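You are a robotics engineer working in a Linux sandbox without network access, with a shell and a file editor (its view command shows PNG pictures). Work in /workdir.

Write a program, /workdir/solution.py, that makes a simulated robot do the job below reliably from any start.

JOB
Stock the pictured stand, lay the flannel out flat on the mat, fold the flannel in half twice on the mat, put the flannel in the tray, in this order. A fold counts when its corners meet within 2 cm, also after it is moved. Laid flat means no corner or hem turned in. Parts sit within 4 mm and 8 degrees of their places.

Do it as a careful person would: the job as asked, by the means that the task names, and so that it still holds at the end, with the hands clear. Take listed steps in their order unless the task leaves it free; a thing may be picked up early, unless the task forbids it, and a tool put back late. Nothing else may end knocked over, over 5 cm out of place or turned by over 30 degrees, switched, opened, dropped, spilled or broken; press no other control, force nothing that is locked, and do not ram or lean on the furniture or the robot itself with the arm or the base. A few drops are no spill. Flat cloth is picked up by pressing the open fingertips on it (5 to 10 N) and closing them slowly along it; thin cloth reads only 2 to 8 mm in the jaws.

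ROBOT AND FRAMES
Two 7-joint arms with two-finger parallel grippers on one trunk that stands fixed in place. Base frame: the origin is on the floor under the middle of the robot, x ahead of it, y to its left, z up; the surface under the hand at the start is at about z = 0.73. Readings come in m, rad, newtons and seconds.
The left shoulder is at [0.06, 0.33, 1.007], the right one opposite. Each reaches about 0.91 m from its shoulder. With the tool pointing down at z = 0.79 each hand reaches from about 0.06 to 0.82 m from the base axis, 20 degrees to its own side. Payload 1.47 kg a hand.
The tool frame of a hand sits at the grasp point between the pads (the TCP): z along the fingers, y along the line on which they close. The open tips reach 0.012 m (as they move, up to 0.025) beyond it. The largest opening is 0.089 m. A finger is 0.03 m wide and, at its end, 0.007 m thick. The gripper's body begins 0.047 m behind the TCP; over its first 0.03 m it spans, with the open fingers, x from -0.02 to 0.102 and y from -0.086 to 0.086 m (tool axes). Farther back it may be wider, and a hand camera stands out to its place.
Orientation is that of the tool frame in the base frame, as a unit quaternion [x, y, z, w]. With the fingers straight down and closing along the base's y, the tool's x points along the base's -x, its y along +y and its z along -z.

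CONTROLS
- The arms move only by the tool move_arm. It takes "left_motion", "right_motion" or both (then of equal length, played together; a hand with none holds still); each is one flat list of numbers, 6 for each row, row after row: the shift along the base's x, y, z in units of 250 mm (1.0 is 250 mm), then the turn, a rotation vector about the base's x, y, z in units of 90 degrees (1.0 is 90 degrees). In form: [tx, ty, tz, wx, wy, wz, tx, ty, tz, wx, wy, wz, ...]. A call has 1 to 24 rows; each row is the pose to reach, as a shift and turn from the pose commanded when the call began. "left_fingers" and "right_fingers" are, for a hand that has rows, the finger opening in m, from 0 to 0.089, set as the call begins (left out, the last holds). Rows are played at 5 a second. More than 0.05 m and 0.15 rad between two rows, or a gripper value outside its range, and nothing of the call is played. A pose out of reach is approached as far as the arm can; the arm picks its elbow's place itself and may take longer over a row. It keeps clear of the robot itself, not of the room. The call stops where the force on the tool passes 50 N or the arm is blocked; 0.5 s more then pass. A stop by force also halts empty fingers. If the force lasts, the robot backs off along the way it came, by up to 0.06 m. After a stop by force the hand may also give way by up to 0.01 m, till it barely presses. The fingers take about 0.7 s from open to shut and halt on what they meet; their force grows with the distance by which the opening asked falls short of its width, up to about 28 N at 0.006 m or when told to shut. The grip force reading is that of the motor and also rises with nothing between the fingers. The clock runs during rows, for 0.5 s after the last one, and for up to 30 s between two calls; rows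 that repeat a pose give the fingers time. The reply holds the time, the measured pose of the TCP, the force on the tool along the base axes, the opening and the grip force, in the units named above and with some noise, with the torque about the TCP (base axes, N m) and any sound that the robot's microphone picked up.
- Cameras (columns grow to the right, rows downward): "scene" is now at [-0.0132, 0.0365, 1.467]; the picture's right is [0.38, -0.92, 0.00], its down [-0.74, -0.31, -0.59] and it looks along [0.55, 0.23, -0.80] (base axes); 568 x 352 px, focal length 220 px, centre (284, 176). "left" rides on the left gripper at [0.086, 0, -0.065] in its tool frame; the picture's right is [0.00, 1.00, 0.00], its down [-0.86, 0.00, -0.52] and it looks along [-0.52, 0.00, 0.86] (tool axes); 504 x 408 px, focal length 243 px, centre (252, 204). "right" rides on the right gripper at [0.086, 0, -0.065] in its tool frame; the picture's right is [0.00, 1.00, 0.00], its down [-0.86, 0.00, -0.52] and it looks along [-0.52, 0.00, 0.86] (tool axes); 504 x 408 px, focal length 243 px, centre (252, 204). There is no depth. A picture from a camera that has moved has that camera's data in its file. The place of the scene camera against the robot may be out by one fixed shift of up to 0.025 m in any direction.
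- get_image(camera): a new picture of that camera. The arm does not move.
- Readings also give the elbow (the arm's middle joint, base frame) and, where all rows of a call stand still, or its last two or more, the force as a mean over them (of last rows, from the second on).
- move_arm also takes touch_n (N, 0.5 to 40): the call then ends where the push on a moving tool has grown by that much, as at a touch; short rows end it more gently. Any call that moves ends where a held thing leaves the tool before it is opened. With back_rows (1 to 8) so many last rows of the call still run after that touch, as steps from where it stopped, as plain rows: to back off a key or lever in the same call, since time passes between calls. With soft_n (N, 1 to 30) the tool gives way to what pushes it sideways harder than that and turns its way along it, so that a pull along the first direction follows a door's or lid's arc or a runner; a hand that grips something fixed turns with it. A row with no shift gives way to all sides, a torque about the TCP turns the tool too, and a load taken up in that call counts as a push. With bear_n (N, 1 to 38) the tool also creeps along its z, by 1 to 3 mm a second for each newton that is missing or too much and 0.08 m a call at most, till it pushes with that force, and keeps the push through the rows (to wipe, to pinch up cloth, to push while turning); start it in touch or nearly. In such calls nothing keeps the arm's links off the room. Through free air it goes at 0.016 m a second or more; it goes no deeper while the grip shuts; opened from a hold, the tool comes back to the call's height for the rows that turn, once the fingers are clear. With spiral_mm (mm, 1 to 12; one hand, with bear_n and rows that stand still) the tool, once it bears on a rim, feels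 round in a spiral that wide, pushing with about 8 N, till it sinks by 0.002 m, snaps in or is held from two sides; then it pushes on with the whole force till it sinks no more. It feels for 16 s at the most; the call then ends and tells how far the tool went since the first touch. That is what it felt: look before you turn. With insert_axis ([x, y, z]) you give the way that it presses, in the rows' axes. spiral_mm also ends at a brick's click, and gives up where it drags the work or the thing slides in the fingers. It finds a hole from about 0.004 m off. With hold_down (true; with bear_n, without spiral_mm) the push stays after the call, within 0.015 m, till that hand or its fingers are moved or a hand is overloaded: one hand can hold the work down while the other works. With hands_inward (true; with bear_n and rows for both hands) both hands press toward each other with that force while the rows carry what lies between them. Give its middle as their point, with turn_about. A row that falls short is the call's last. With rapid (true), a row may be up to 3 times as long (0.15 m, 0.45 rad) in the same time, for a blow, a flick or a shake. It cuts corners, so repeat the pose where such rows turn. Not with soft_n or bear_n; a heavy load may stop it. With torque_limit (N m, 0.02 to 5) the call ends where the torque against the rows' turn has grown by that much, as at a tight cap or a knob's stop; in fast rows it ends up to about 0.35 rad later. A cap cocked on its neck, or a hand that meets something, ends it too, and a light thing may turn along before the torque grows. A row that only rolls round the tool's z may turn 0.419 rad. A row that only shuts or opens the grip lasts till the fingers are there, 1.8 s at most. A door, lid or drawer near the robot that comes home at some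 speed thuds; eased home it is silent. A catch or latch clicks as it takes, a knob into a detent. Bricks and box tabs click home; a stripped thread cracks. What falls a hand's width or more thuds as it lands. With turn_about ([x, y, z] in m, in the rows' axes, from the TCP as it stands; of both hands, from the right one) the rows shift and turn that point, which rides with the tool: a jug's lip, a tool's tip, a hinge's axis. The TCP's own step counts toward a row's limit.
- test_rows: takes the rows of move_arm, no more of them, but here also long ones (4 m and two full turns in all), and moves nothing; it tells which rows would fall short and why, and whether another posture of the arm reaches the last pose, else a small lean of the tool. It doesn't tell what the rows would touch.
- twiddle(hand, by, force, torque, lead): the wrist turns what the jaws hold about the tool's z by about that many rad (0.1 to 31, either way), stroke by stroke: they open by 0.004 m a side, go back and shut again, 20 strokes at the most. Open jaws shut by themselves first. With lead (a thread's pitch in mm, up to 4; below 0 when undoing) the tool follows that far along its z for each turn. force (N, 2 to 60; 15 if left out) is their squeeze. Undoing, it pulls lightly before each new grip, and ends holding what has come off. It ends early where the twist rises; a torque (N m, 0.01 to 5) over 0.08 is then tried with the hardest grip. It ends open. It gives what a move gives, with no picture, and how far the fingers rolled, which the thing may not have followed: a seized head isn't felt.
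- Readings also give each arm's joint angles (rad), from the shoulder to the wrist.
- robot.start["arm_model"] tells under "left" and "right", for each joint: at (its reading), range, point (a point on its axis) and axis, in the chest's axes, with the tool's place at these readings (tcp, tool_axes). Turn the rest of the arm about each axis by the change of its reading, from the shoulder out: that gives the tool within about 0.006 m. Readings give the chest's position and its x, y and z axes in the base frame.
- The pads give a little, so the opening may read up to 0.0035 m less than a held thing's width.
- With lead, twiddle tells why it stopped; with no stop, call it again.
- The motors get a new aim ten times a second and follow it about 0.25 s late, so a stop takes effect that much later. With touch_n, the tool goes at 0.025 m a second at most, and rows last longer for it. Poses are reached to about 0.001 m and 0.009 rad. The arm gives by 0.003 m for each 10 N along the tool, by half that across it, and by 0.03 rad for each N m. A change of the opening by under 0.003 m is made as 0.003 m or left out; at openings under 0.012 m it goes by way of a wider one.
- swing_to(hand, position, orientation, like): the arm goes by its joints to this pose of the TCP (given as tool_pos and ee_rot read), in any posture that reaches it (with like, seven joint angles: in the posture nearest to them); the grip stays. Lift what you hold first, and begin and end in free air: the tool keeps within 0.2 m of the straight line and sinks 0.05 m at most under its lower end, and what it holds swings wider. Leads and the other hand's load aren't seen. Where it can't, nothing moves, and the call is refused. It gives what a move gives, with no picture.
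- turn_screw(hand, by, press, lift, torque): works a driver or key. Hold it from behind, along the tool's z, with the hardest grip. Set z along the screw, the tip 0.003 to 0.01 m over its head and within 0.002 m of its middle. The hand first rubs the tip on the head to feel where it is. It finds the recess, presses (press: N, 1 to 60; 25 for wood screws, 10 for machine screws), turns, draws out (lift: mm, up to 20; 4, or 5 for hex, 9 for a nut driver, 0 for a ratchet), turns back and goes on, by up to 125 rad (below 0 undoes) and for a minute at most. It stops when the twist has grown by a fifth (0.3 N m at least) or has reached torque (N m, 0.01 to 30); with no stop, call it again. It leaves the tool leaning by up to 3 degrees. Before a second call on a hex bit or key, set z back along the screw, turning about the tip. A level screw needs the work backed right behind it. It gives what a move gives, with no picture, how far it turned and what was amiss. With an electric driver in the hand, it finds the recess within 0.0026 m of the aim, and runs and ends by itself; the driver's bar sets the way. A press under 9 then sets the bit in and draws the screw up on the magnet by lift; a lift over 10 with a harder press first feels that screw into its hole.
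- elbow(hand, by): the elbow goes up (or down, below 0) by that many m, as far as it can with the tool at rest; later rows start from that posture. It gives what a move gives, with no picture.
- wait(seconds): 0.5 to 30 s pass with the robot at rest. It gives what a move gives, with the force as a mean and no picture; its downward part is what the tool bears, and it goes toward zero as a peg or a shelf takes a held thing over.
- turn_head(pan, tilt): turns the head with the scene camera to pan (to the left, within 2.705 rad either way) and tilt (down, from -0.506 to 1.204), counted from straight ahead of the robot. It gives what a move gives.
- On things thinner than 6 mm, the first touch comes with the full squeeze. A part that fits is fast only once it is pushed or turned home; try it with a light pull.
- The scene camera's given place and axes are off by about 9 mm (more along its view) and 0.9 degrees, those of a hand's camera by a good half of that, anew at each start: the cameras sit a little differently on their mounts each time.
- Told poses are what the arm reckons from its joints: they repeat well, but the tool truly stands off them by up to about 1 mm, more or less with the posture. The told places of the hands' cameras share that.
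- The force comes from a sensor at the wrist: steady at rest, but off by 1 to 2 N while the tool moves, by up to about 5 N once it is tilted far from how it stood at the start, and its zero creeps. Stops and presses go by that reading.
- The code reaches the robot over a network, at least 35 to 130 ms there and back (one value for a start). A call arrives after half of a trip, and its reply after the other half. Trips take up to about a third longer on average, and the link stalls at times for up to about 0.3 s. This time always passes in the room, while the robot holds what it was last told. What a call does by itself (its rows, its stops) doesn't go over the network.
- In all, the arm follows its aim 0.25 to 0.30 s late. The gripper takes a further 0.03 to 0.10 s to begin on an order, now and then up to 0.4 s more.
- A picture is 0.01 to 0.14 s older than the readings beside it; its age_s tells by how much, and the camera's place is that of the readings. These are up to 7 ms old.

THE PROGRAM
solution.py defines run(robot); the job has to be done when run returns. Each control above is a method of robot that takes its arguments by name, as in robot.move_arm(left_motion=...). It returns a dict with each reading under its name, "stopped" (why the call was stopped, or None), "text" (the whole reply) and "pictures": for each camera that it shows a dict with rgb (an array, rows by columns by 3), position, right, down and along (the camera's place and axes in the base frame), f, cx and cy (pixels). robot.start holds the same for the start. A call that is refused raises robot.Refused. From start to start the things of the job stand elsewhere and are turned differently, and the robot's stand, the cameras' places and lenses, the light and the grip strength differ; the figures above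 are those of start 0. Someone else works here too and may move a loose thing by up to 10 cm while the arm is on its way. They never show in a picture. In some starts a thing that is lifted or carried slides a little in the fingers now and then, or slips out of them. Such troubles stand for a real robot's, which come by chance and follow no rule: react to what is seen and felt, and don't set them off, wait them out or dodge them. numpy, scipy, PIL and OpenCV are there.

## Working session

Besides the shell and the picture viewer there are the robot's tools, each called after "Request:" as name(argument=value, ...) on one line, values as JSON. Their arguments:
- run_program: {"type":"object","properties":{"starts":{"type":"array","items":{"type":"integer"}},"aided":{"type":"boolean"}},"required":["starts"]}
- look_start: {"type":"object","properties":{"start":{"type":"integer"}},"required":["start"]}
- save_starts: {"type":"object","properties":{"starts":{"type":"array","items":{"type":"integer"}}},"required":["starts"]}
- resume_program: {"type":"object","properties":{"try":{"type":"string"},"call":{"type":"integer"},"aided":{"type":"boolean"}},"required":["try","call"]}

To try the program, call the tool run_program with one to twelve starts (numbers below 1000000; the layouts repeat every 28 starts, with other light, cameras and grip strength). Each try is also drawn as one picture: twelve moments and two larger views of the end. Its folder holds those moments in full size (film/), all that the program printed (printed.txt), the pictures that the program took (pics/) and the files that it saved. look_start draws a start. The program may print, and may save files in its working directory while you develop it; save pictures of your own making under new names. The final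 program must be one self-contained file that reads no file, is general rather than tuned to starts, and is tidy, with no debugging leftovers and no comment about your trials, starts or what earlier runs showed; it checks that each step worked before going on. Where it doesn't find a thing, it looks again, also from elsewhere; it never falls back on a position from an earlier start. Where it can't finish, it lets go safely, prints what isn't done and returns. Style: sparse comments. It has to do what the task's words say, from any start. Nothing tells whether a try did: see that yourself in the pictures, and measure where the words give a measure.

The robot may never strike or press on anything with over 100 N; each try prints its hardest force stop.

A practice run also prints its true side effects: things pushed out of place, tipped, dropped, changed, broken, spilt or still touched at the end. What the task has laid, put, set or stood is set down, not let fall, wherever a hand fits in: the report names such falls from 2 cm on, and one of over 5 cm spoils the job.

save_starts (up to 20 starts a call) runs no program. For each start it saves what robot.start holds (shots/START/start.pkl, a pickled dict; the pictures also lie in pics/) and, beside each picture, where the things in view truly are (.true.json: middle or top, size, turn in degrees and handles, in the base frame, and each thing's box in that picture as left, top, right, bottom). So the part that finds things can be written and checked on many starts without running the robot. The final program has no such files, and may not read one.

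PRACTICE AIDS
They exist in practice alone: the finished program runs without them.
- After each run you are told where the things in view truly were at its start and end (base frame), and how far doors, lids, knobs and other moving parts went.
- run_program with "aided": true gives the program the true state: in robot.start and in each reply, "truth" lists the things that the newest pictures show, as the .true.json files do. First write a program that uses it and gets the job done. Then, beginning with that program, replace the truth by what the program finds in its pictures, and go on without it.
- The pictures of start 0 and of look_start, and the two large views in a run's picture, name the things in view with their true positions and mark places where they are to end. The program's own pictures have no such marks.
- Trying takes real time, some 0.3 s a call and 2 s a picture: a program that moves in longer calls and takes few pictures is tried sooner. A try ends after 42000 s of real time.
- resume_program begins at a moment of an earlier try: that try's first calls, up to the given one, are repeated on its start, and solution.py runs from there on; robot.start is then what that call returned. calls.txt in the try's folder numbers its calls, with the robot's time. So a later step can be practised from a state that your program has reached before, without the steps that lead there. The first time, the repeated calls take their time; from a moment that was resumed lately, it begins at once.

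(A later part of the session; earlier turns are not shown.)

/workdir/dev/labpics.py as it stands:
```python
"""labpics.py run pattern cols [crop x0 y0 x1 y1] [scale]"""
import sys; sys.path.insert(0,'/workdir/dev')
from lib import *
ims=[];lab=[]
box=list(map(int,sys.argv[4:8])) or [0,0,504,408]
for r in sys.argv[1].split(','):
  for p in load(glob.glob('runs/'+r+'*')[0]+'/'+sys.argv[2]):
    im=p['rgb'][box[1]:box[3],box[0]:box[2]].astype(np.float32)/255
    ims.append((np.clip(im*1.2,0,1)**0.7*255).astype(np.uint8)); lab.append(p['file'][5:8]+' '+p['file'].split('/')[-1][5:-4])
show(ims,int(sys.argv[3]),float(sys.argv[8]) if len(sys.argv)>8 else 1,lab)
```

Request:
resume_program(try="050_start364", call=367, aided=true)

```text
start 364: the program ran to its end; ended at 552 s after 22 calls; force stops 0; side effects: none; picture: runs/057_start364/film.png
truly, at the start (base frame, m): polishing stand middle [0.632, 0.645, 0.751], turned -30.0 degrees; wax tin middle [0.445, 0.584, 0.756], turned -62.0 degrees; buffing block middle [0.362, 0.487, 0.756], turned -48.0 degrees; rouge bar middle [0.512, 0.53, 0.767], turned 122.0 degrees; wax tin lid middle [0.323, 0.665, 0.745], turned 9.0 degrees; flannel middle [0.484, 0.218, 0.748], its own corners [[0.351, 0.205, 0.731], [0.416, 0.176, 0.731], [0.568, 0.163, 0.731], [0.491, 0.354, 0.731]], 30% lying open; mat top [0.5, 0.245, 0.73], turned -90.0 degrees; cloth tray top [0.451, -0.131, 0.734], turned -93.0 degrees; tray middle [0.451, -0.131, 0.741], turned -93.0 degrees
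truly, at the end (base frame, m): flannel middle [0.433, 0.153, 0.735], its own corners [[0.519, 0.076, 0.732], [0.497, 0.067, 0.734], [0.521, 0.085, 0.731], [0.523, 0.088, 0.732]], 27% lying open; mat top [0.5, 0.245, 0.73], turned -90.0 degrees; cloth tray top [0.451, -0.131, 0.734], turned -93.0 degrees; tray middle [0.451, -0.131, 0.741], turned -93.0 degrees; polishing board middle [0.478, 0.599, 0.735], turned -92.0 degrees
```

```bash
cd /workdir; cat runs/057*/log.txt; python3 dev/labpics.py 057 'p0*right*.pkl' 4 60 80 440 400 1.3
```

```text
wall 0.6 {'left': array([ 0.0014, -0.0012, -0.0018, -0.0049, -0.0018,  0.0094]), 'right': array([-0.0006, -0.0006, -0.0093, -0.0135, -0.0062, -0.0031])}
lift open 0.43 top 0.807 PAIRS 7 11 own 653,142,2 348,142,1 339,148,1 646,143,1 [array([0.4963, 0.2691, 0.7875])] [0.0036]
die open 0.38 top 0.806 PAIRS 3 13 own 631,148,3 367,144,2 355,149,1 629,146,1 [array([0.4963, 0.269 , 0.7874])] [0.0036]
end open 0.39 top 0.782 PAIRS 15 20 own 629,125,1 367,123,1 354,138,1 631,140,1 [array([0.4959, 0.2684, 0.7661])] [0.0036]
pressed open 0.39 top 0.782 PAIRS 15 20 own 629,125,1 367,123,1 354,138,1 631,140,1 [array([0.4959, 0.2683, 0.7662])] [0.0036]
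[0.4963 0.1295 0.7363] [-0.02 -0.63  3.67]
shut open 0.38 top 0.782 PAIRS 15 21 own 627,122,1 377,113,1 361,126,1 629,137,1 [array([0.4958, 0.2683, 0.7662])] [0.0036]
pinch True ['right'] [0.004]
True
Spot(middle=array([0.4242, 0.1583]), way=array([-1.,  0.]), run_up=0.11, lean=0.0)
high open 0.07 top 0.934 ALL 22 own 629,81,28 611,77,34 613,89,17 616,94,21 [array([0.6182, 0.2318, 0.9183]), array([0.617 , 0.0911, 0.8887])] [0.0036, 0.004]
down open 0.23 top 0.775 ALL 33 own 519,76,1 497,67,4 521,85,1 522,88,2 [array([0.3608, 0.2311, 0.7423]), array([0.387 , 0.0927, 0.7402])] [0.004, 0.004]
laid    t552 r [377.2  90.3  60.3] F0.0 Mx-0.01 g28.1 top 0.765 ALL 33 own 519,76,2 497,67,4 521,85,1 523,88,2
```

```bash
cd /workdir; ls; ls dev dev/src; wc -l dev/src/*; cat dev/build.sh
```

```text
dev
pics
runs
shots
solution.py
src
start0
view
dev:
base0.py
build.sh
corner_pics.py
corners.py
cu.py
curl.py
devtools.py
eval_parts.py
exp_c1.py
exp_c2.py
exp_c3.py
exp_c4.py
exp_c5.py
exp_cloth.py
exp_l1.py
exp_l2.py
exp_l3.py
exp_l4.py
exp_l5.py
exp_l6.py
exp_l7.py
exp_l8.py
exp_l9.py
exp_s2.py
exp_stock.py
exp_survey.py
f1.py
f2.py
f2b.py
f2pics.py
f3.py
flats.py
hist.py
lab.py
lab_a.py
lab_b.py
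lab_c.py
lab_m1.py
lab_m2.py
lab_m3.py
lab_m4.py
lab_m5.py
lab_m6.py
lab_m7.py
labpics.py
layers.py
lg.sh
lib.py
mont.py
ortho.py
packs.py
plan_pic.py
pm.py
repinch.py
rooms.py
shear.py
src_v1
src_v2
src_v3
src_v4
src_v5
src_v5b
src_v6
src_v7
strip.py
sub.py
t_block.py
t_choose.py
t_cloth.py
t_elbow.py
t_flip.py
t_flip2.py
t_mat.py
t_mock.py
t_plan.py
t_restow.py
t_ret.py
t_stand.py
tops.py
tune.py
z2.sh
zoom.py
zt.py
#!/bin/bash
# build.sh -> final program (dbg lines stripped);  build.sh exp.py -> dev program
cd /workdir
if [ -z "$1" ]; then cat src/*.py | grep -vE '^\s*dbg(_look)?\(' > solution.py; else cat src/*.py dev/devtools.py "$@" > solution.py; fi
python3 -c "import ast;ast.parse(open('solution.py').read())"ls: cannot access 'dev/src': No such file or directory
wc: 'dev/src/*': No such file or directory
```

```bash
cd /workdir; cat dev/src/50_cloth.py
```

```text
cat: dev/src/50_cloth.py: No such file or directory
```

```bash
cd /workdir; wc -l src/*; sed -n 1,420p src/50_cloth.py
```

```text
   286 src/10_core.py
   127 src/20_view.py
   342 src/25_shape.py
   131 src/28_bench.py
   436 src/30_stand.py
   162 src/40_outline.py
   121 src/45_room.py
   606 src/50_cloth.py
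    22 src/90_main.py
  2233 total

# ---------------------------------------------------------------- handling the flannel

# depth: how far in from a hem or crease the cloth is held. overlap: how far in from its side. gap, gathered: the openings
# between which the pressed fingers gather a ridge. drift: how far the hand moves inward meanwhile, so that the outer finger
# sweeps an edge up. tilt: sets both fingertips down. press: the push. rise: how far the hand lifts off before it shuts.
# top: the cloth's height.
Bite = namedtuple("Bite", "depth overlap gap gathered drift tilt press rise top")
HEM = Bite(0.034, 0.012, 0.044, 0.012, 0.016, 0.02, 6, 0, 0.002)
SHEET = Bite(0.018, 0.012, 0.048, 0.022, 0, 0, 6, 0.006, 0.002)
CREASE = Bite(0.018, 0.01, 0.052, 0.026, 0, 0, 8, 0.0075, 0.004)
LAYERS = Bite(0.048, 0.017, 0.05, 0.01, 0, 0, 0, 0, 0.004)
PACKET = Bite(0.036, 0.012, 0.048, 0.012, 0.018, 0.04, 7, 0, 0.007)
STOWED = PACKET._replace(gap=0.042, drift=0.015)
LEANS = sorted(grid(np.linspace(-0.7, 0.7, 15), np.linspace(-0.4, 0.4, 9)), key=lambda lean: lean ** 2 @ [1, 3])
Stop = namedtuple("Stop", "place height yaw lean", defaults=[0.0])
Spot = namedtuple("Spot", "middle way run_up lean", defaults=[0.0])
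Step = namedtuple("Step", "do worked repeatable height top name")


class Pinch(namedtuple("Pinch", "hand mark offset inset yaw inward bite cost")):
    """A pinch beside a mark, which is a point of the flannel's outline."""

    @staticmethod
    def across(hand, mark, along, inward, bite, flip, inset=0.0):
        offset = inward * (bite.depth - bite.gap / 2) * (bite.drift > 0) + along * (bite.overlap + inset)
        yaw = wrap(angle_of(along) + flip, azimuth(hand, mark + offset) - PI)
        return Pinch(hand, mark, offset, inset, yaw, inward, bite, 1.0 * (flip != 0) + 20 * inset)

    @property
    def held(self):
        return self.mark + self.offset + self.inward * self.bite.drift

    def with_bite(self, **changes):
        return self._replace(bite=self.bite._replace(**changes))

    def pose(self, z):
        return Pose.by_point(vec(self.mark + self.offset, z), self.yaw, self.inward * self.bite.tilt)


def abreast(middle, facing, span):
    """The places of the two hands side by side."""
    return {hand: middle + side * span / 2 * left_of(heading(facing)) for hand, side in zip(HANDS, (1, -1))}


def trailing(length, run_up, floor=0.0):
    """How far short of their last place, and how high, the hands pass as they lay down cloth that hangs by length.
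    The lower hem touches down at a glancing angle, so that it is dragged out straight and not turned under."""
    return [(length + run_up, length + 0.04), (length + run_up, length + 0.006), (length - 0.025, length - 0.019),
            (0.03, floor + 0.035), (0.012, floor + 0.016), (0, floor + 0.008)]


class Hands:
    """Pinches, carries and lets go of cloth."""

    def __init__(self, bench):
        self.bench, self.rig = bench, bench.rig
        self.holding, self.missed, self.touched = {}, [], False

    # ---- planning

    def lack(self, hand, pose, gap):
        """By how much reach and room fall short at a pose, in m."""
        elbow_room = norm((pose.point([0, 0, -0.25]) - SHOULDER[hand])[:2]) - 0.225
        slacks = [reach_slack(hand, pose) - 0.012, elbow_room, 0.08 * (wrist_slack(hand, pose) - 0.28),
                  3 * self.bench.hand_room(pose, gap, 0, floor=TABLE - 0.005)]
        return -sum(min(0, slack) for slack in slacks)

    def strain(self, pinch):
        """How awkward a pinch is: more so over the board's edge or where one has missed, impossible over the tray's rim."""
        pose, partner = pinch.pose(self.bench.support(pinch.held) + 0.005), other_hand(pinch.hand)
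        swept = pose.point(grid((-0.017, 0, 0.017), np.linspace(-1, 1, 9) * (pinch.bite.gap / 2 + 0.009), [tip_reach(0)]))
        tray, board, lack = self.bench[TRAY].inset(swept), self.bench[BOARD].inset(swept), self.lack(pinch.hand, pose, pinch.bite.gap)
        if lack > 0.008 or tray.min() < 0.004 and tray.max() > 0 or partner in self.holding and apart(pose, self.rig.aim[partner]) < 0.008:
            return np.inf
        misses = sum(norm(pinch.held - other.held) < 0.03 and abs(wrap(pinch.yaw - other.yaw, 0, PI)) < 0.3 for other in self.missed)
        return pinch.cost + 0.6 * misses + 100 * lack + 2 * (board.min() < 0 < board.max())

    def posture(self, hand, stop, way):
        """The pose for a stop that is nearest to its lean, leaning along the way rather than aside, with its cost."""
        best = (np.inf, None)
        for more, aside in LEANS:
            cost, ahead = more ** 2 + 3 * aside ** 2, stop.lean + more
            if cost > best[0]:
                break
            height = TABLE + stop.height + 0.017 * (abs(ahead) + abs(aside))
            pose = Pose.by_point(vec(stop.place, height), stop.yaw, ahead * way + aside * left_of(way))
            best = min(best, (cost + 200 * self.lack(hand, pose, 0.028), pose), key=lambda option: option[0])
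        crossed = max(0, -stop.place[1] * np.sign(SHOULDER[hand][1]) - 0.3)
        return best[0] + 8 * crossed, best[1]

    def routes(self, stops, way):
        """The hands' poses for their stops, and how awkward they are at the worst."""
        postures = {hand: [self.posture(hand, stop, way) for stop in stops[hand]] for hand in stops}
        routes = {hand: [pose for _, pose in postures[hand]] for hand in stops}
        crowding = max(max(0, 0.012 - apart(a, b)) for a, b in zip(*routes.values())) if len(routes) > 1 else 0
        return routes, sum(max(cost for cost, _ in postures[hand]) for hand in stops) + 1000 * crowding

    def best_pair(self, options, stops_of, way, limit):
        """The easiest pair of pinches, of each hand's options, with which the stops can be reached; with its cost."""
        rated = [[(self.strain(pinch), pinch) for pinch in options[hand]] for hand in HANDS]
        best = (limit, None)
        for (first, left), (second, right) in sorted(itertools.product(*rated), key=lambda pair: pair[0][0] + pair[1][0])[:12]:
            if first + second >= best[0]:
                break
            pair = {"left": left, "right": right}
            best = min(best, (first + second + self.routes(stops_of(pair), way)[1], pair), key=lambda option: option[0])
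        return best

    # ---- handling

    def holds(self):
        """Whether each hand that had cloth still has it."""
        kept = {hand: pinch for hand, pinch in self.holding.items() if self.rig.gap(hand) > 0.001}
        whole, self.holding = len(kept) == len(self.holding), kept
        return whole

    def tips(self, hand):
        return self.rig.pose(hand).point([0, 0, tip_reach(0)])

    def hover(self, pinch):
        arrived = self.bench.travel(pinch.hand, pinch.pose(self.bench.support(pinch.held) + 0.06), fingers=pinch.bite.gap)
        if arrived:
            self.rig.raise_elbow(pinch.hand)
        else:
            self.missed.append(pinch)
        return arrived

    def press(self, pinches):
        """Sets the open fingertips on the cloth. Returns whether they bear on it."""
        rig, force, self.touched = self.rig, max(pinch.bite.press for pinch in pinches), True
        rig.move({pinch.hand: [pinch.pose(self.bench.support(pinch.held) + pinch.bite.top + 0.003)] for pinch in pinches}, step=0.012, rest=1)
        return self.bear([pinch.hand for pinch in pinches], force)

    def bear(self, hands, force):
        return any(self.rig.stay(hands, 7, bear_n=force) and all(self.rig.force(hand)[2] > 0.4 * force for hand in hands) for _ in range(3))

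    def tilt_down(self, pinch):
        """Tilts a hand that presses on a heap of cloth till its outer finger touches the ground beside it."""
        rig, hand, gap = self.rig, pinch.hand, pinch.bite.gap
        for _ in range(2):
            ends = rig.pose(hand).point(grid([0], (-gap / 2 - 0.003, gap / 2 + 0.003), [tip_reach(gap)]))
            aloft = ends[:, 2].min() - self.bench.support(pinch.held)
            dbg("  aloft", hand, round(aloft * 1000, 1))
            if aloft > 0.001:
                pinch = pinch.with_bite(tilt=pinch.bite.tilt + min(0.15, (aloft + 0.0005) / (gap + 0.006)))
                rig.go(hand, pinch.pose(self.tips(hand)[2]), rest=1)
                self.bear([hand], pinch.bite.press)
            else:
                break

    def close(self, pinches, bearing):
        """Closes the pressed fingers step by step and lifts a little. Returns whether each hand has caught cloth."""
        rig, bite, hands = self.rig, pinches[0].bite, [pinch.hand for pinch in pinches]
        steps = max(1, round((bite.gap - bite.gathered) / 0.008))
        for opening in np.linspace(bite.gap, bite.gathered, steps + 1)[1:]:
            if bearing:
                rig.move({pinch.hand: [rig.aim[pinch.hand].moved(vec(pinch.inward * bite.drift / steps, 0))] for pinch in pinches},
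                         fingers=opening, bear_n=bite.press)
                bearing = not rig.now["stopped"]
        if bearing:
            if bite.rise:
                rig.move({hand: [rig.aim[hand].moved(bite.rise * UP)] for hand in hands}, rest=1)
            rig.stay(hands, 1, fingers=0)
            dbg("  shut", [rig.gap(hand) for hand in hands])
            dbg_look(self, "shut", hands)
        rig.move({pinch.hand: [Pose.by_point(self.tips(pinch.hand) + 0.02 * UP, pinch.yaw)] for pinch in pinches}, step=0.008, rest=1)
        dbg("pinch", bearing, hands, [rig.gap(hand) for hand in hands])
        self.holding.update((pinch.hand, pinch) for pinch in pinches if bearing and 0.0015 <= rig.gap(pinch.hand) < 0.016)
        empty = [pinch for pinch in pinches if pinch.hand not in self.holding]
        self.missed += empty
        if empty:
            rig.stay([pinch.hand for pinch in empty], 3, fingers=bite.gap)
        return not empty

    def take_tip(self, pinch):
        """Goes over a tip of the flannel, follows it if it has shifted and pinches it. Returns whether the hand holds it."""
        for _ in range(4):
            if self.strain(pinch) == np.inf or not self.hover(pinch):
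                break
            into = unit(pinch.held - pinch.mark)
            near = Outline(self.rig.look(pinch.hand), pinch.mark, 0.24, self.bench.support(pinch.held) - TABLE + pinch.bite.top)
            tip = near.tip_near(pinch.mark, into)
            dbg("near", pinch.hand, None if tip is None else (tip - pinch.mark) * 1000, corner_truth(pinch.mark if tip is None else tip))
            if tip is not None and self.strain(pinch._replace(mark=tip)) < np.inf:
                pinch = pinch._replace(mark=tip)
            if near.covers(pinch.mark + pinch.offset):
                bearing = self.press([pinch])
                if bearing and pinch.bite.drift and not near.covers(pinch.mark + pinch.offset - pinch.inward * pinch.bite.gap / 2):
                    self.tilt_down(pinch)
                if self.close([pinch], bearing):
                    return True
                pinch = pinch._replace(offset=pinch.offset + 0.007 * into)
            elif near.found:
                pinch = pinch._replace(mark=near.outermost(pinch.mark, -into))
            else:
                break
        self.missed.append(pinch)
        return False

    def take_together(self, pinches):
        """Pinches with the hovering hands at once. Returns whether each has a full ridge of cloth."""
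        return self.close(pinches, self.press(pinches)) and all(self.rig.gap(pinch.hand) > 0.0018 for pinch in pinches)

    def take_layers(self, crease, hems):
        """Pinches two layers at their open hems. Lifting their crease raises a ridge in both; nearly shut fingers run down it to the hems."""
        rig, hand, along = self.rig, hems.hand, unit(hems.held - crease.held)

        def astride(distance, height, lean):
            return Pose.by_point(vec(crease.held + distance * along, TABLE + height), hems.yaw, -lean * along)

        def raised(height, lean):
            return Pose.by_point(vec(crease.held, TABLE + height), crease.yaw, lean * along)

        rig.go(hand, astride(0.08, 0.085, 0.5), fingers=hems.bite.gap)
        rig.go(crease.hand, raised(0.058, 0.15), step=0.008, rest=1)
        dbg_look(self, "lift", [hand])
        rig.go(hand, astride(0.056, 0.055, 0.5), astride(0.048, 0.032, 0.5), step=0.01, rest=1)
        rig.stay(hand, 3, fingers=hems.bite.gathered)
        dbg_look(self, "die", [hand])
        span = norm(hems.held - crease.held)
        rig.move({hand: [astride(span - 0.02, 0.014, 0.2), astride(span - 0.002, 0.009, 0)], crease.hand: [raised(0.054, 0), raised(0.036, 0)]}, step=0.008, rest=1)
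        dbg_look(self, "end", [hand])
        self.bear([hand], 5)
        dbg_look(self, "pressed", [hand])
        dbg(self.tips(hand), rig.force(hand))
        rig.stay(hand, 1, fingers=0)
        dbg_look(self, "shut", [hand])
        dbg("pinch", True, [hand], [rig.gap(hand)])
        self.holding[hand] = hems
        return self.holds() and 0.0032 < rig.gap(hand) < 0.009

    def take_both(self, pair, outline):
        """Pinches with both hands, if the flannel still lies as outlined. Returns whether both hold it."""
        self.bench.park("left")
        if not (self.hover(pair["right"]) and self.hover(pair["left"]) and outline.unmoved([self.rig.look(hand) for hand in HANDS])):
            return False
        if pair["right"].bite is LAYERS:
            return self.take_together([pair["left"]]) and self.take_layers(pair["left"], pair["right"])
        return self.take_together(list(pair.values()))

    def carry(self, stops, way, step, rest=0, **options):
        """Takes the held cloth through stops. Returns whether all went well."""
        done = self.rig.move(self.routes(stops, way)[0], step=step, rest=rest, **options)
        if not done and self.rig.bumped():
            self.bench.bumps += 1
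        return self.holds() and (done or "touch_n" in options)

    def near_tray(self, places):
        return self.bench[TRAY].inset(np.array(places)).max() > -0.07

    def drag(self, hand, stop, way):
        """Draws held cloth along the table, or well above the tray's rim where that is near."""
        start = stop._replace(place=self.tips(hand)[:2], yaw=self.rig.aim[hand].yaw)
        stops = [end._replace(height=0.06) for end in (start, stop)] if self.near_tray([start.place, stop.place]) else [stop]
        return self.carry({hand: stops}, way, 0.018, rest=1)

    def release(self, way, sweep=0.0, lean=0.0):
        """Opens the hands and lifts them; with a sweep, the rear fingers first stroke the pinched hem flat."""
        rig, hands = self.rig, sorted(self.holding)
        ends = {hand: Stop(self.tips(hand)[:2], self.tips(hand)[2] - TABLE, rig.aim[hand].yaw) for hand in hands}
        middle = np.mean([end.place for end in ends.values()], 0)
        rig.stay(hands, 2, fingers=0.028)
        self.holding = {}
        strokes = [([(0.005, 0), (0.5 * sweep, -0.004), (sweep, -0.004)], 0.006)] if sweep else []
        for path, step in strokes + [([(sweep + 0.004, 0.012), (sweep + 0.012, 0.05)], 0.014)]:
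            self.carry({hand: [Stop(end.place + way * (ahead - 1.5 * lean * up) + 0.16 * min(ahead, sweep) * unit(end.place - middle),
                                    end.height + up + 0.017 * lean, end.yaw, lean) for ahead, up in path] for hand, end in ends.items()}, way, step, rest=1)

    def let_go(self):
        """Sets down whatever cloth the hands still hold; what hangs from them is trailed over the mat toward the robot."""
        self.holds()
        for hand in set(HANDS) - set(self.holding):
            if self.holding:
                self.rig.go(hand, self.rig.aim[hand].moved(0.03 * UP), fingers=0.03)
                self.bench.park(hand)
        if self.holding:
            pinches, mat, tips = dict(self.holding), self.bench[MAT].p, {hand: self.tips(hand) for hand in self.holding}
            middle = np.mean(list(tips.values()), 0)
            way, up = -unit(sum(pinch.inward for pinch in pinches.values())), middle[2] - TABLE
            end, path = vec(max(middle[0], mat[0] - 0.2), middle[1]), []
            if up > 0.08:
                way, end = vec(-1, 0), vec(mat[0] - 0.13, np.clip(middle[1], mat[1] - 0.05, mat[1] + 0.03))
                path.append((min(up, 0.3) - 0.02, up))
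            places = {hand: tip[:2] + end - middle[:2] for hand, tip in tips.items()}
            cramped = self.near_tray(list(places.values()))
            path.append((0, 0.028 if cramped else self.bench.support(end) - TABLE + 0.012))
            self.carry({hand: [Stop(place - short * way, height, self.rig.aim[hand].yaw) for short, height in path]
                        for hand, place in places.items()}, way, 0.025, rest=1)
            self.holding = pinches
            self.release(way, 0.03 * (not cramped))


class Folder(Hands):
    """Spreads the flannel, folds it twice and lays it in the tray."""
    HANDY = vec(0.38, 0.16)
    MOST_STEPS = 28

    def __init__(self, bench):
        super().__init__(bench)
        self.place, self.laid_edge = bench[MAT].p[:2], []
        self.repeats, self.doubts, self.leeway = 0, 0, 0.0

    def look(self, height=0.42, top=HEM.top):
        """The outline from above; where it is cut off or missing, the hand looks again from elsewhere."""
        bench, place, found = self.bench, self.place, []
        hand = "left" if place[1] > 0.03 else "right"
        bench.park(other_hand(hand))
        bench.unwind(hand)
        for attempt, shift in enumerate([(0, 0), (0, 0), (0.05, -0.15), (-0.1, 0.15), (0.1, 0.1), (-0.1, -0.1)]):
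            view = bench.view_of(hand, place, height + 0.02 * min(attempt, 3), -PI / 2, 0.12)
            outline = Outline(view, place, 0.9, bench.support(place) - TABLE + top)
            found += [outline] * bool(outline.found)
            if outline.whole and (norm(outline.middle - place) < 0.07 or attempt > 0):
                break
            place, height = outline.middle if outline.found else bench[MAT].p[:2] + shift, 0.42
            if outline.found and not outline.whole:
                place = place + 0.025 * (attempt + 1) * unit(outline.points[~outline.seen].mean(0) - place)
        if not found:
            raise Trouble("the flannel was not found")
        outline = found[-1] if found[-1].whole else max(found, key=lambda outline: outline.area)
        self.place = outline.middle
        dbg("outline %.3f uneven %.1f" % (outline.area / SIDE ** 2, 1000 * outline.unevenness()), outline.size, cloth_truth(), "fill %.3f" % (outline.area / outline.size.prod()), outline.whole)
        return outline

    def in_tray(self, outline):
        return self.bench[TRAY].inset(outline.middle)[0] > 0

    def spot(self, toward, length, width, run_up, lean=0.0):
        """A handy place on the mat for a rectangle that is laid along a heading, clear of other things and with room for the run-up."""
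        bench, options = self.bench, []
        rim = np.array([vec(place * [length, width] / 2, 0.008) for place in grid(*[np.linspace(-1, 1, 11)] * 2) if np.abs(place).max() > 0.99])
        touchdown = grid([-length / 2 - run_up], np.linspace(-width, width, 11) / 2, [0])
        leeway = MAT.size[:2] / 2 - turned(toward).apply(rim).max(0)[:2]
        for x, y, turn in grid(np.linspace(-leeway[0], leeway[0], 17), np.linspace(-leeway[1], leeway[1], 23), (-0.1, -0.05, 0, 0.05, 0.1)):
            middle = bench[MAT].p + [x, y, 0]
            points, line = (turned(toward + turn).apply(part) + middle for part in (rim, touchdown))
            rooms = vec(bench[MAT].inset(points).min() + 0.006, -bench[TRAY].inset(points).max() - 0.02, 0.003 - bench[BOARD].inset(points).max(),
                        bench[STAND].distance(points).min(), bench[LEAFLET].distance(points).min() - 0.04)
            short = max(0, bench[TRAY].inset(line).max() + 0.005, bench[LEAFLET].inset(line).max() + 0.005)
            far_right = points[np.argmax(points @ [1, -1, 0])]
            stretch = rises(norm((far_right - SHOULDER["right"])[:2]), 0.685, 0.703) * (length == SIDE)
            handiness = 2 * np.abs(middle[:2] - self.HANDY + 0.18 * lean * vec(1, 0)).sum() + 0.5 * (abs(turn) + stretch) + 10 * max(0, middle[1] - 0.3)
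            options.append((np.exp(-rooms / 0.012).sum() + handiness + 6 * short, Spot(middle[:2], heading(toward + turn), max(0.03, run_up - short), lean)))
        return min(options, key=lambda option: option[0])[1]

    # ---- laying it out flat

    @staticmethod
    def pinches(hand, tip, side):
        """Ways of pinching a tip: a flat one across the hem that leaves it on that side, a rolled one across its point."""
        rolled = 1 - rises(tip.angle, 0.9, 1.3)
        for (twist, inset), flip in itertools.product(((0, 0), (0.4, 0), (-0.4, 0), (0.8, 0), (1.2, 0), (0, 0.009), (0, 0.022)), (0, PI)):
            along = heading(angle_of(tip.ways[side]) + side * (rolled * tip.angle / 2 + twist))
            flat = Pinch.across(hand, tip.p, along, side * left_of(along), HEM, flip, inset)
            share = max(rolled, rises(twist, 0.2, 0.8))
            offset = (1 - share) * flat.offset + share * 0.022 * unit(tip.ways[1] + tip.ways[-1])
            cost = 0.1 * (flip != 0) + 1.2 * abs(twist) + 45 * inset
            yield flat._replace(offset=offset, cost=cost).with_bite(drift=HEM.drift * (share < 0.5))

    @staticmethod
    def laying(pair, spot, span):
        """The stops that trail the hanging flannel onto the mat, from its far side toward the robot."""
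        facing, length = angle_of(-spot.way), SIDE - HEM.depth
        turn = wrap(facing + PI / 2 - angle_of(pair["left"].mark - pair["right"].mark))
        path = [(length - 0.07, length + 0.04)] + trailing(length, spot.run_up)
        middle = spot.middle + left_of(spot.way) * (pair["left"].inset - pair["right"].inset) / 2
        return {hand: [Stop(abreast(middle - (short + SIDE / 2 - length) * spot.way, facing, span)[hand], up,
                            wrap(facing + PI / 2, pinch.yaw + turn, PI)) for short, up in path] for hand, pinch in pair.items()}

    def lifting(self, pair, spot, span):
        """The stops that lift the held hem from where the hands are and turn it across the spot."""
        tips, stops = {hand: self.tips(hand)[:2] for hand in HANDS}, {hand: [] for hand in HANDS}
        across, middle = tips["left"] - tips["right"], (tips["left"] + tips["right"]) / 2
        top = {hand: laying[0] for hand, laying in self.laying(pair, spot, span).items()}
        goal, turn = (top["left"].place + top["right"].place) / 2, wrap(angle_of(spot.way) - PI / 2 - angle_of(across))
        for share, rise in ((0, 0.2), (0.15, 0.45), (0.4, 0.7), (0.7, 0.9), (1, 1)):
            places = abreast(middle + share * (goal - middle), angle_of(-spot.way) - (1 - share) * turn, span + (1 - rise) * (norm(across) - span))
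            for hand in HANDS:
                stops[hand].append(Stop(places[hand], top[hand].height * rise, pair[hand].yaw + share * (top[hand].yaw - pair[hand].yaw)))
        return stops

    def choose(self, outline, spot):
        """The best pinches at the two ends of a hem, in the order in which to make them; None if no hem can be taken."""
        def stops_of(pair):
            return {hand: stops[2::4] for hand, stops in self.laying(pair, spot, SIDE - 2 * HEM.overlap).items()}

        def joins(ends, *tips):
            return all(any(norm(tip.p - end) < 0.045 for end in ends) for tip in tips)

        # Taking the edge just laid again only helps a flannel that is nearly open; an open one gains by being turned over.
        again = np.interp(outline.area / SIDE ** 2, (0.84, 0.88, 0.94, 0.97), (3, -1, -1, 2.5)) + 1.5 * self.repeats
        loose = outline.open_side()
        hems = sorted(((cost + again * joins(self.laid_edge, a, b) - 3 * joins(loose, a, b), a, b) for cost, a, b in outline.hems()),
                      key=lambda hem: hem[0])
        best = (hems[0][0] + 4 if hems else 0, None, False)
        for (cost, a, b), (first, second) in itertools.product(hems, (HANDS, HANDS[::-1])):
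            turn = abs(wrap(angle_of(spot.way) - PI / 2 - angle_of(a.p - b.p if first == "left" else b.p - a.p)))
            cost += 0.3 * turn
            if cost < best[0] and turn < 1.9:
                options = {first: list(self.pinches(first, a, 1)), second: list(self.pinches(second, b, -1))}
                strain, pair = self.best_pair(options, stops_of, -spot.way, best[0] - cost)
                if pair:
                    best = (cost + strain, [pair[first], pair[second]][::1 if a.angle < b.angle else -1], joins(self.laid_edge, a, b))
        dbg("choose %.2f" % best[0], best[1] and [(p.hand, p.mark, round(p.yaw, 2), p.bite.drift > 0, corner_truth(p.mark)) for p in best[1]])
        self.repeats = (self.repeats + 1) * best[2]
        return best[1]

    def take_hem(self, first, second):
        """Pinches one tip, draws it aside if the other hand needs the room, and pinches the other."""
        self.bench.park(second.hand)
        if not self.take_tip(first):
            return False
        away = unit(first.mark - second.mark)
        for shift in np.arange(0, 0.13, 0.02):
            stop = Stop(self.holding[first.hand].held + away * shift, 0.02 + 0.012 * (shift > 0), first.yaw)
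            pose = self.posture(first.hand, stop, away)[1]
            if min(apart(pose, second.pose(TABLE + up)) for up in (0, 0.06)) > 0.025:
                break
        if shift > 0 and not self.drag(first.hand, stop, away):
```

```bash
cd /workdir; sed -n 420,610p src/50_cloth.py; cat src/90_main.py
```

```text
        if shift > 0 and not self.drag(first.hand, stop, away):
            return False
        return self.take_tip(second) and len(self.holding) == 2

    def lay(self, pair, spot):
        """Lifts the held hem, draws it taut and lays the flannel on the spot."""
        way, widest = -spot.way, SIDE + 0.008 - sum(HEM.overlap + pinch.inset for pinch in pair.values())
        span = min(norm(self.tips("left") - self.tips("right")), widest - 0.015)
        while span < 0.25 and self.routes(self.lifting(pair, spot, span), way)[1] > 2:
            span += 0.02
        if not self.carry(self.lifting(pair, spot, span), way, 0.035, rest=2):
            return
        if not self.carry({hand: stops[:1] for hand, stops in self.laying(pair, spot, widest).items()}, way, 0.003, touch_n=4):
            return
        dbg("stretched", span, norm(self.tips("left") - self.tips("right")), self.rig.gap("left"), self.rig.gap("right"))
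        laying = self.laying(pair, spot, norm(self.tips("left") - self.tips("right")) - 0.005)
        if not self.carry({hand: stops[:3] for hand, stops in laying.items()}, way, 0.025, rest=3):
            return
        dbg_look(self, "hang")
        if self.carry({hand: stops[3:] for hand, stops in laying.items()}, way, 0.026, rest=2):
            self.place, self.laid_edge, self.missed = spot.middle, [self.tips(hand)[:2] + 0.02 * spot.way for hand in HANDS], []
            self.release(spot.way, HEM.depth + 0.026)

    def draw(self, outline):
        """Draws a tip of the flannel out, and toward the place where both hands reach well."""
        shift, mat, options = (self.HANDY + self.bench[MAT].p[:2]) / 2 - outline.middle, self.bench[MAT].p[:2], []
        for tip, hand, side in itertools.product(outline.tips, HANDS, (1, -1)):
            outward = unit(tip.p - outline.middle)
            goal = np.clip(tip.p + shift + 0.05 * outward, mat - 0.17, mat + 0.17)
            for pinch in self.pinches(hand, tip, side):
                stop = Stop(goal, 0.03, wrap(pinch.yaw, azimuth(hand, goal) - PI))
                if abs(stop.yaw - pinch.yaw) < 1:
                    options.append((self.strain(pinch) + tip.angle - 15 * outward @ (goal - tip.p), pinch, stop))
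        options = [(cost + self.posture(pinch.hand, stop, pinch.inward)[0], pinch, stop)
                   for cost, pinch, stop in sorted(options, key=lambda option: option[0])[:12] if cost < np.inf]
        if not options:
            raise Trouble("the flannel lies where no hand can pinch it")
        _, pinch, stop = min(options, key=lambda option: option[0])
        dbg("draw", pinch.hand, pinch.mark, stop.place, corner_truth(pinch.mark))
        self.bench.park(other_hand(pinch.hand))
        if self.take_tip(pinch) and self.drag(pinch.hand, stop, pinch.inward):
            self.place = (outline.middle + stop.place) / 2

    def spread(self, outline):
        """One step toward a flat flannel: a hem is taken and laid afresh or, if none can be, a tip is drawn out."""
        if self.in_tray(outline) and self.is_loose_packet(outline) and (self.even_out(outline) or self.touched):
            return False
        spot = self.spot(PI, SIDE, SIDE, 0.08)
        dbg("spot", spot.middle - self.bench[MAT].p[:2], spot)
        pinches = self.choose(outline, spot)
        if pinches is None:
            self.draw(outline)
        elif self.take_hem(*pinches):
            self.lay({pinch.hand: pinch for pinch in pinches}, spot)
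        return True

    def is_flat(self, outline):
        """Whether it lies open and square on the mat, with the corner that will end up on top not curled up."""
        if max(outline.unevenness(), outline.bluntness()) > 0.011 + self.leeway or self.bench[MAT].inset(outline.corners).min() < -0.012:
            return False
        corner, allowed = outline.corners[2], 0.0065 + 0.003 * self.doubts
        curl = outline.curl(corner, self.bench.view_of("left", corner, 0.13, -1.0, 1.0))
        dbg("curl %.1f shear %.1f" % (1000 * curl, 1000 * outline.shear()), corner_truth(corner))
        self.doubts = 0 if max(curl, 0.8 * outline.shear()) < allowed else self.doubts + 1
        return self.doubts == 0

    # ---- folding and stowing

    def moving(self, pair, spot):
        """The stops that lift the flannel by a crease till it hangs, and trail it down on a spot."""
        left, right = (pair[hand].held for hand in HANDS)
        turn, span, stops = wrap(angle_of(spot.way) + PI / 2 - angle_of(left - right), 0, PI), 0.99 * norm(left - right), {}
        aside = left_of(spot.way) * (sum(pinch.offset for pinch in pair.values()) @ turned(-turn).apply(vec(left_of(spot.way), 0))[:2]) / 2
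        floor = self.bench.support(spot.middle) - TABLE + pair["left"].bite.top / 2
        for hand, pinch in pair.items():
            length = SIDE / 2 - pinch.bite.depth + pinch.bite.drift
            end = spot.middle + spot.way * (length - SIDE / 4) + aside
            path = [((left + right) / 2, length + 0.04, 0, 0)]
            path += [(end - spot.way * short, up, turn, spot.lean * (short < 0.05)) for short, up in trailing(length, spot.run_up, floor)]
            stops[hand] = [Stop(abreast(place, angle_of(left - right) - PI / 2 + twist, span)[hand], up, pinch.yaw + twist, lean)
                           for place, up, twist, lean in path]
        return stops

    def take_up(self, outline, marks, bites, spot):
        """Lifts the flannel by the line between two marks and brings it to where it starts to trail. Returns whether it did."""
        along = unit(marks[1] - marks[0])
        options = {hand: [Pinch.across(hand, mark, side * along, left_of(along), bite, flip, inset)
                          for flip, inset in grid((0, PI), (0, 0.017, 0.034, 0.05) if bite is SHEET else [0])]
                   for hand, mark, bite, side in zip(HANDS, marks, bites, (1, -1))}
        cost, pair = self.best_pair(options, lambda pair: self.moving(pair, spot), spot.way, 12)
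        dbg("plan", round(cost, 2), spot, pair and [(p.mark, round(p.yaw, 2)) for p in pair.values()])
        if not (pair and self.take_both(pair, outline)):
            return False
        self.place = spot.middle
        return self.carry({hand: stops[:2] for hand, stops in self.moving(pair, spot).items()}, spot.way, 0.022, rest=1)

    def take_packet(self, outline, spot):
        return self.take_up(outline, outline.crease_ends(), [STOWED if self.in_tray(outline) else PACKET] * 2, spot)

    def lay_down(self, spot):
        """Trails the hanging flannel onto a spot. Returns whether both hands brought it there."""
        dbg_look(self, "high")
        stops = self.moving(self.holding, spot)
        if not (self.carry({hand: stops[hand][1:3] for hand in HANDS}, spot.way, 0.02, rest=2)
                and self.carry({hand: stops[hand][3:] for hand in HANDS}, spot.way, 0.024, rest=1)):
            return False
        dbg_look(self, "down")
        self.place, self.laid_edge = spot.middle, [self.tips(hand)[:2] + 0.02 * spot.way for hand in HANDS]
        self.release(spot.way, lean=spot.lean)
        return True

    def first_fold(self, outline):
        """Lifts the flannel by its middle so that its halves hang together, and lays it down as a strip with the crease on the left."""
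        spot = self.spot(PI / 2, SIDE / 2, SIDE, 0.11)
        return self.take_up(outline, outline.midline(2), (SHEET, SHEET), spot) and self.lay_down(spot)

    def second_fold(self, outline):
        """Folds the strip in the same way, to a packet with the new crease toward the robot."""
        spot = self.spot(PI, SIDE / 2, SIDE / 2, 0.11, -0.55)
        return self.take_up(outline, outline.midline(3), (CREASE, LAYERS), spot) and self.lay_down(spot)

    def even_out(self, outline):
        """Hangs the packet from its crease and lays it down again, which draws the slack out of its layers."""
        spot = self.spot(PI, SIDE / 2, SIDE / 2, 0.11)
        return self.take_packet(outline, spot) and self.lay_down(spot)

    def stow(self, outline):
        """Carries the packet by its crease and draws it into the tray over the far rim."""
        def spot_in(tray):
            return Spot(tray.p[:2], -heading(tray_heading(tray)), 0.08)

        tray = Clearer(self.bench).find_tray()
        if not self.take_packet(outline, spot_in(tray)):
            return False
        seen = find_level(TRAY, [self.rig.look(hand) for hand in HANDS], tray.p, np.arange(0, PI / 2, 0.04))
        dbg("tray from above", seen.score, against_truth(seen))
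        if seen.score > 0.3 and 0.008 < norm(seen.p - tray.p) < 0.13:
            tray = self.bench.note(seen)
        return self.lay_down(spot_in(tray))

    def is_strip(self, outline):
        return outline.is_folded(SIDE / 2, SIDE, self.leeway)

    def is_packet(self, outline):
        return outline.is_folded(SIDE / 2, SIDE / 2, self.leeway)

    @staticmethod
    def is_loose_packet(outline):
        return outline.is_folded(SIDE / 2, SIDE / 2, 0.022)

    def is_stowed(self, outline):
        tray = fit(self.bench[TRAY], [outline.view], (8, 6, 4, 3, 2), LEVEL)
        dbg("tray at last", tray.score, against_truth(tray), tray.inset(outline.points).min())
        inside = tray.score > 0.3 and tray.inset(outline.points).min() > 0.003
        return inside and outline.is_folded(SIDE / 2, SIDE / 2, self.leeway + 0.001)

    def run(self):
        """Does one step at a time and looks. A step that fails is repeated if it can be; else the flannel is laid out afresh."""
        def untouched_sheet(outline):
            return not self.touched and outline.unevenness() < 0.016

        def untouched_strip(outline):
            return not self.touched and outline.is_folded(SIDE / 2, SIDE, self.leeway + 0.004)

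        steps = [Step(self.spread, self.is_flat, None, 0.42, HEM.top, "lay the flannel out flat"),
                 Step(self.first_fold, self.is_strip, untouched_sheet, 0.35, CREASE.top, "fold the flannel once"),
                 Step(self.second_fold, self.is_loose_packet, untouched_strip, 0.28, PACKET.top, "fold the flannel again"),
                 Step(self.even_out, self.is_packet, self.is_loose_packet, 0.28, PACKET.top, "bring the flannel's corners together"),
                 Step(self.stow, self.is_stowed, self.is_loose_packet, 0.3, PACKET.top, "put the flannel in the tray")]
        self.bench.lowest = TABLE + 0.13
        Clearer(self.bench).run()
        done, stalls, outline = 0, 0, self.look()
        for count in range(self.MOST_STEPS):
            step, self.touched, self.leeway = steps[done], False, 0.0003 * max(0, count - 8)
            finished = step.do(outline)
            self.let_go()
            outline = self.look(step.height, step.top)
            if finished and step.worked(outline):
                done, stalls = done + 1, 0
            elif done and stalls < 2 and step.repeatable(outline):
                stalls += 1
            else:
                done = 0
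            dbg("STEP", step.name, "->", done, "t=%.0f" % self.rig.now["t"])
            if done == len(steps):
                return
        raise Trouble("it could not " + steps[done].name)

# ---------------------------------------------------------------- the job

def run(robot):
    bench = Bench(Rig(robot))
    try:
        bench.survey()
    except Exception as trouble:
        print(f"Neither the stand nor the flannel is done: {trouble}.")
        return
    for worker, undone in ((Stocker(bench), "The stand is not fully stocked"), (Folder(bench), "The flannel is not folded and in the tray")):
        try:
            worker.run()
        except Exception as trouble:
            print(f"{undone}: {trouble}.")
            dbg(__import__("traceback").format_exc()[-900:])
            bench.bumps = 0
            with contextlib.suppress(Trouble, robot.Refused):
                worker.let_go()
    with contextlib.suppress(Trouble, robot.Refused):
        for hand in HANDS:
            bench.park(hand)
```

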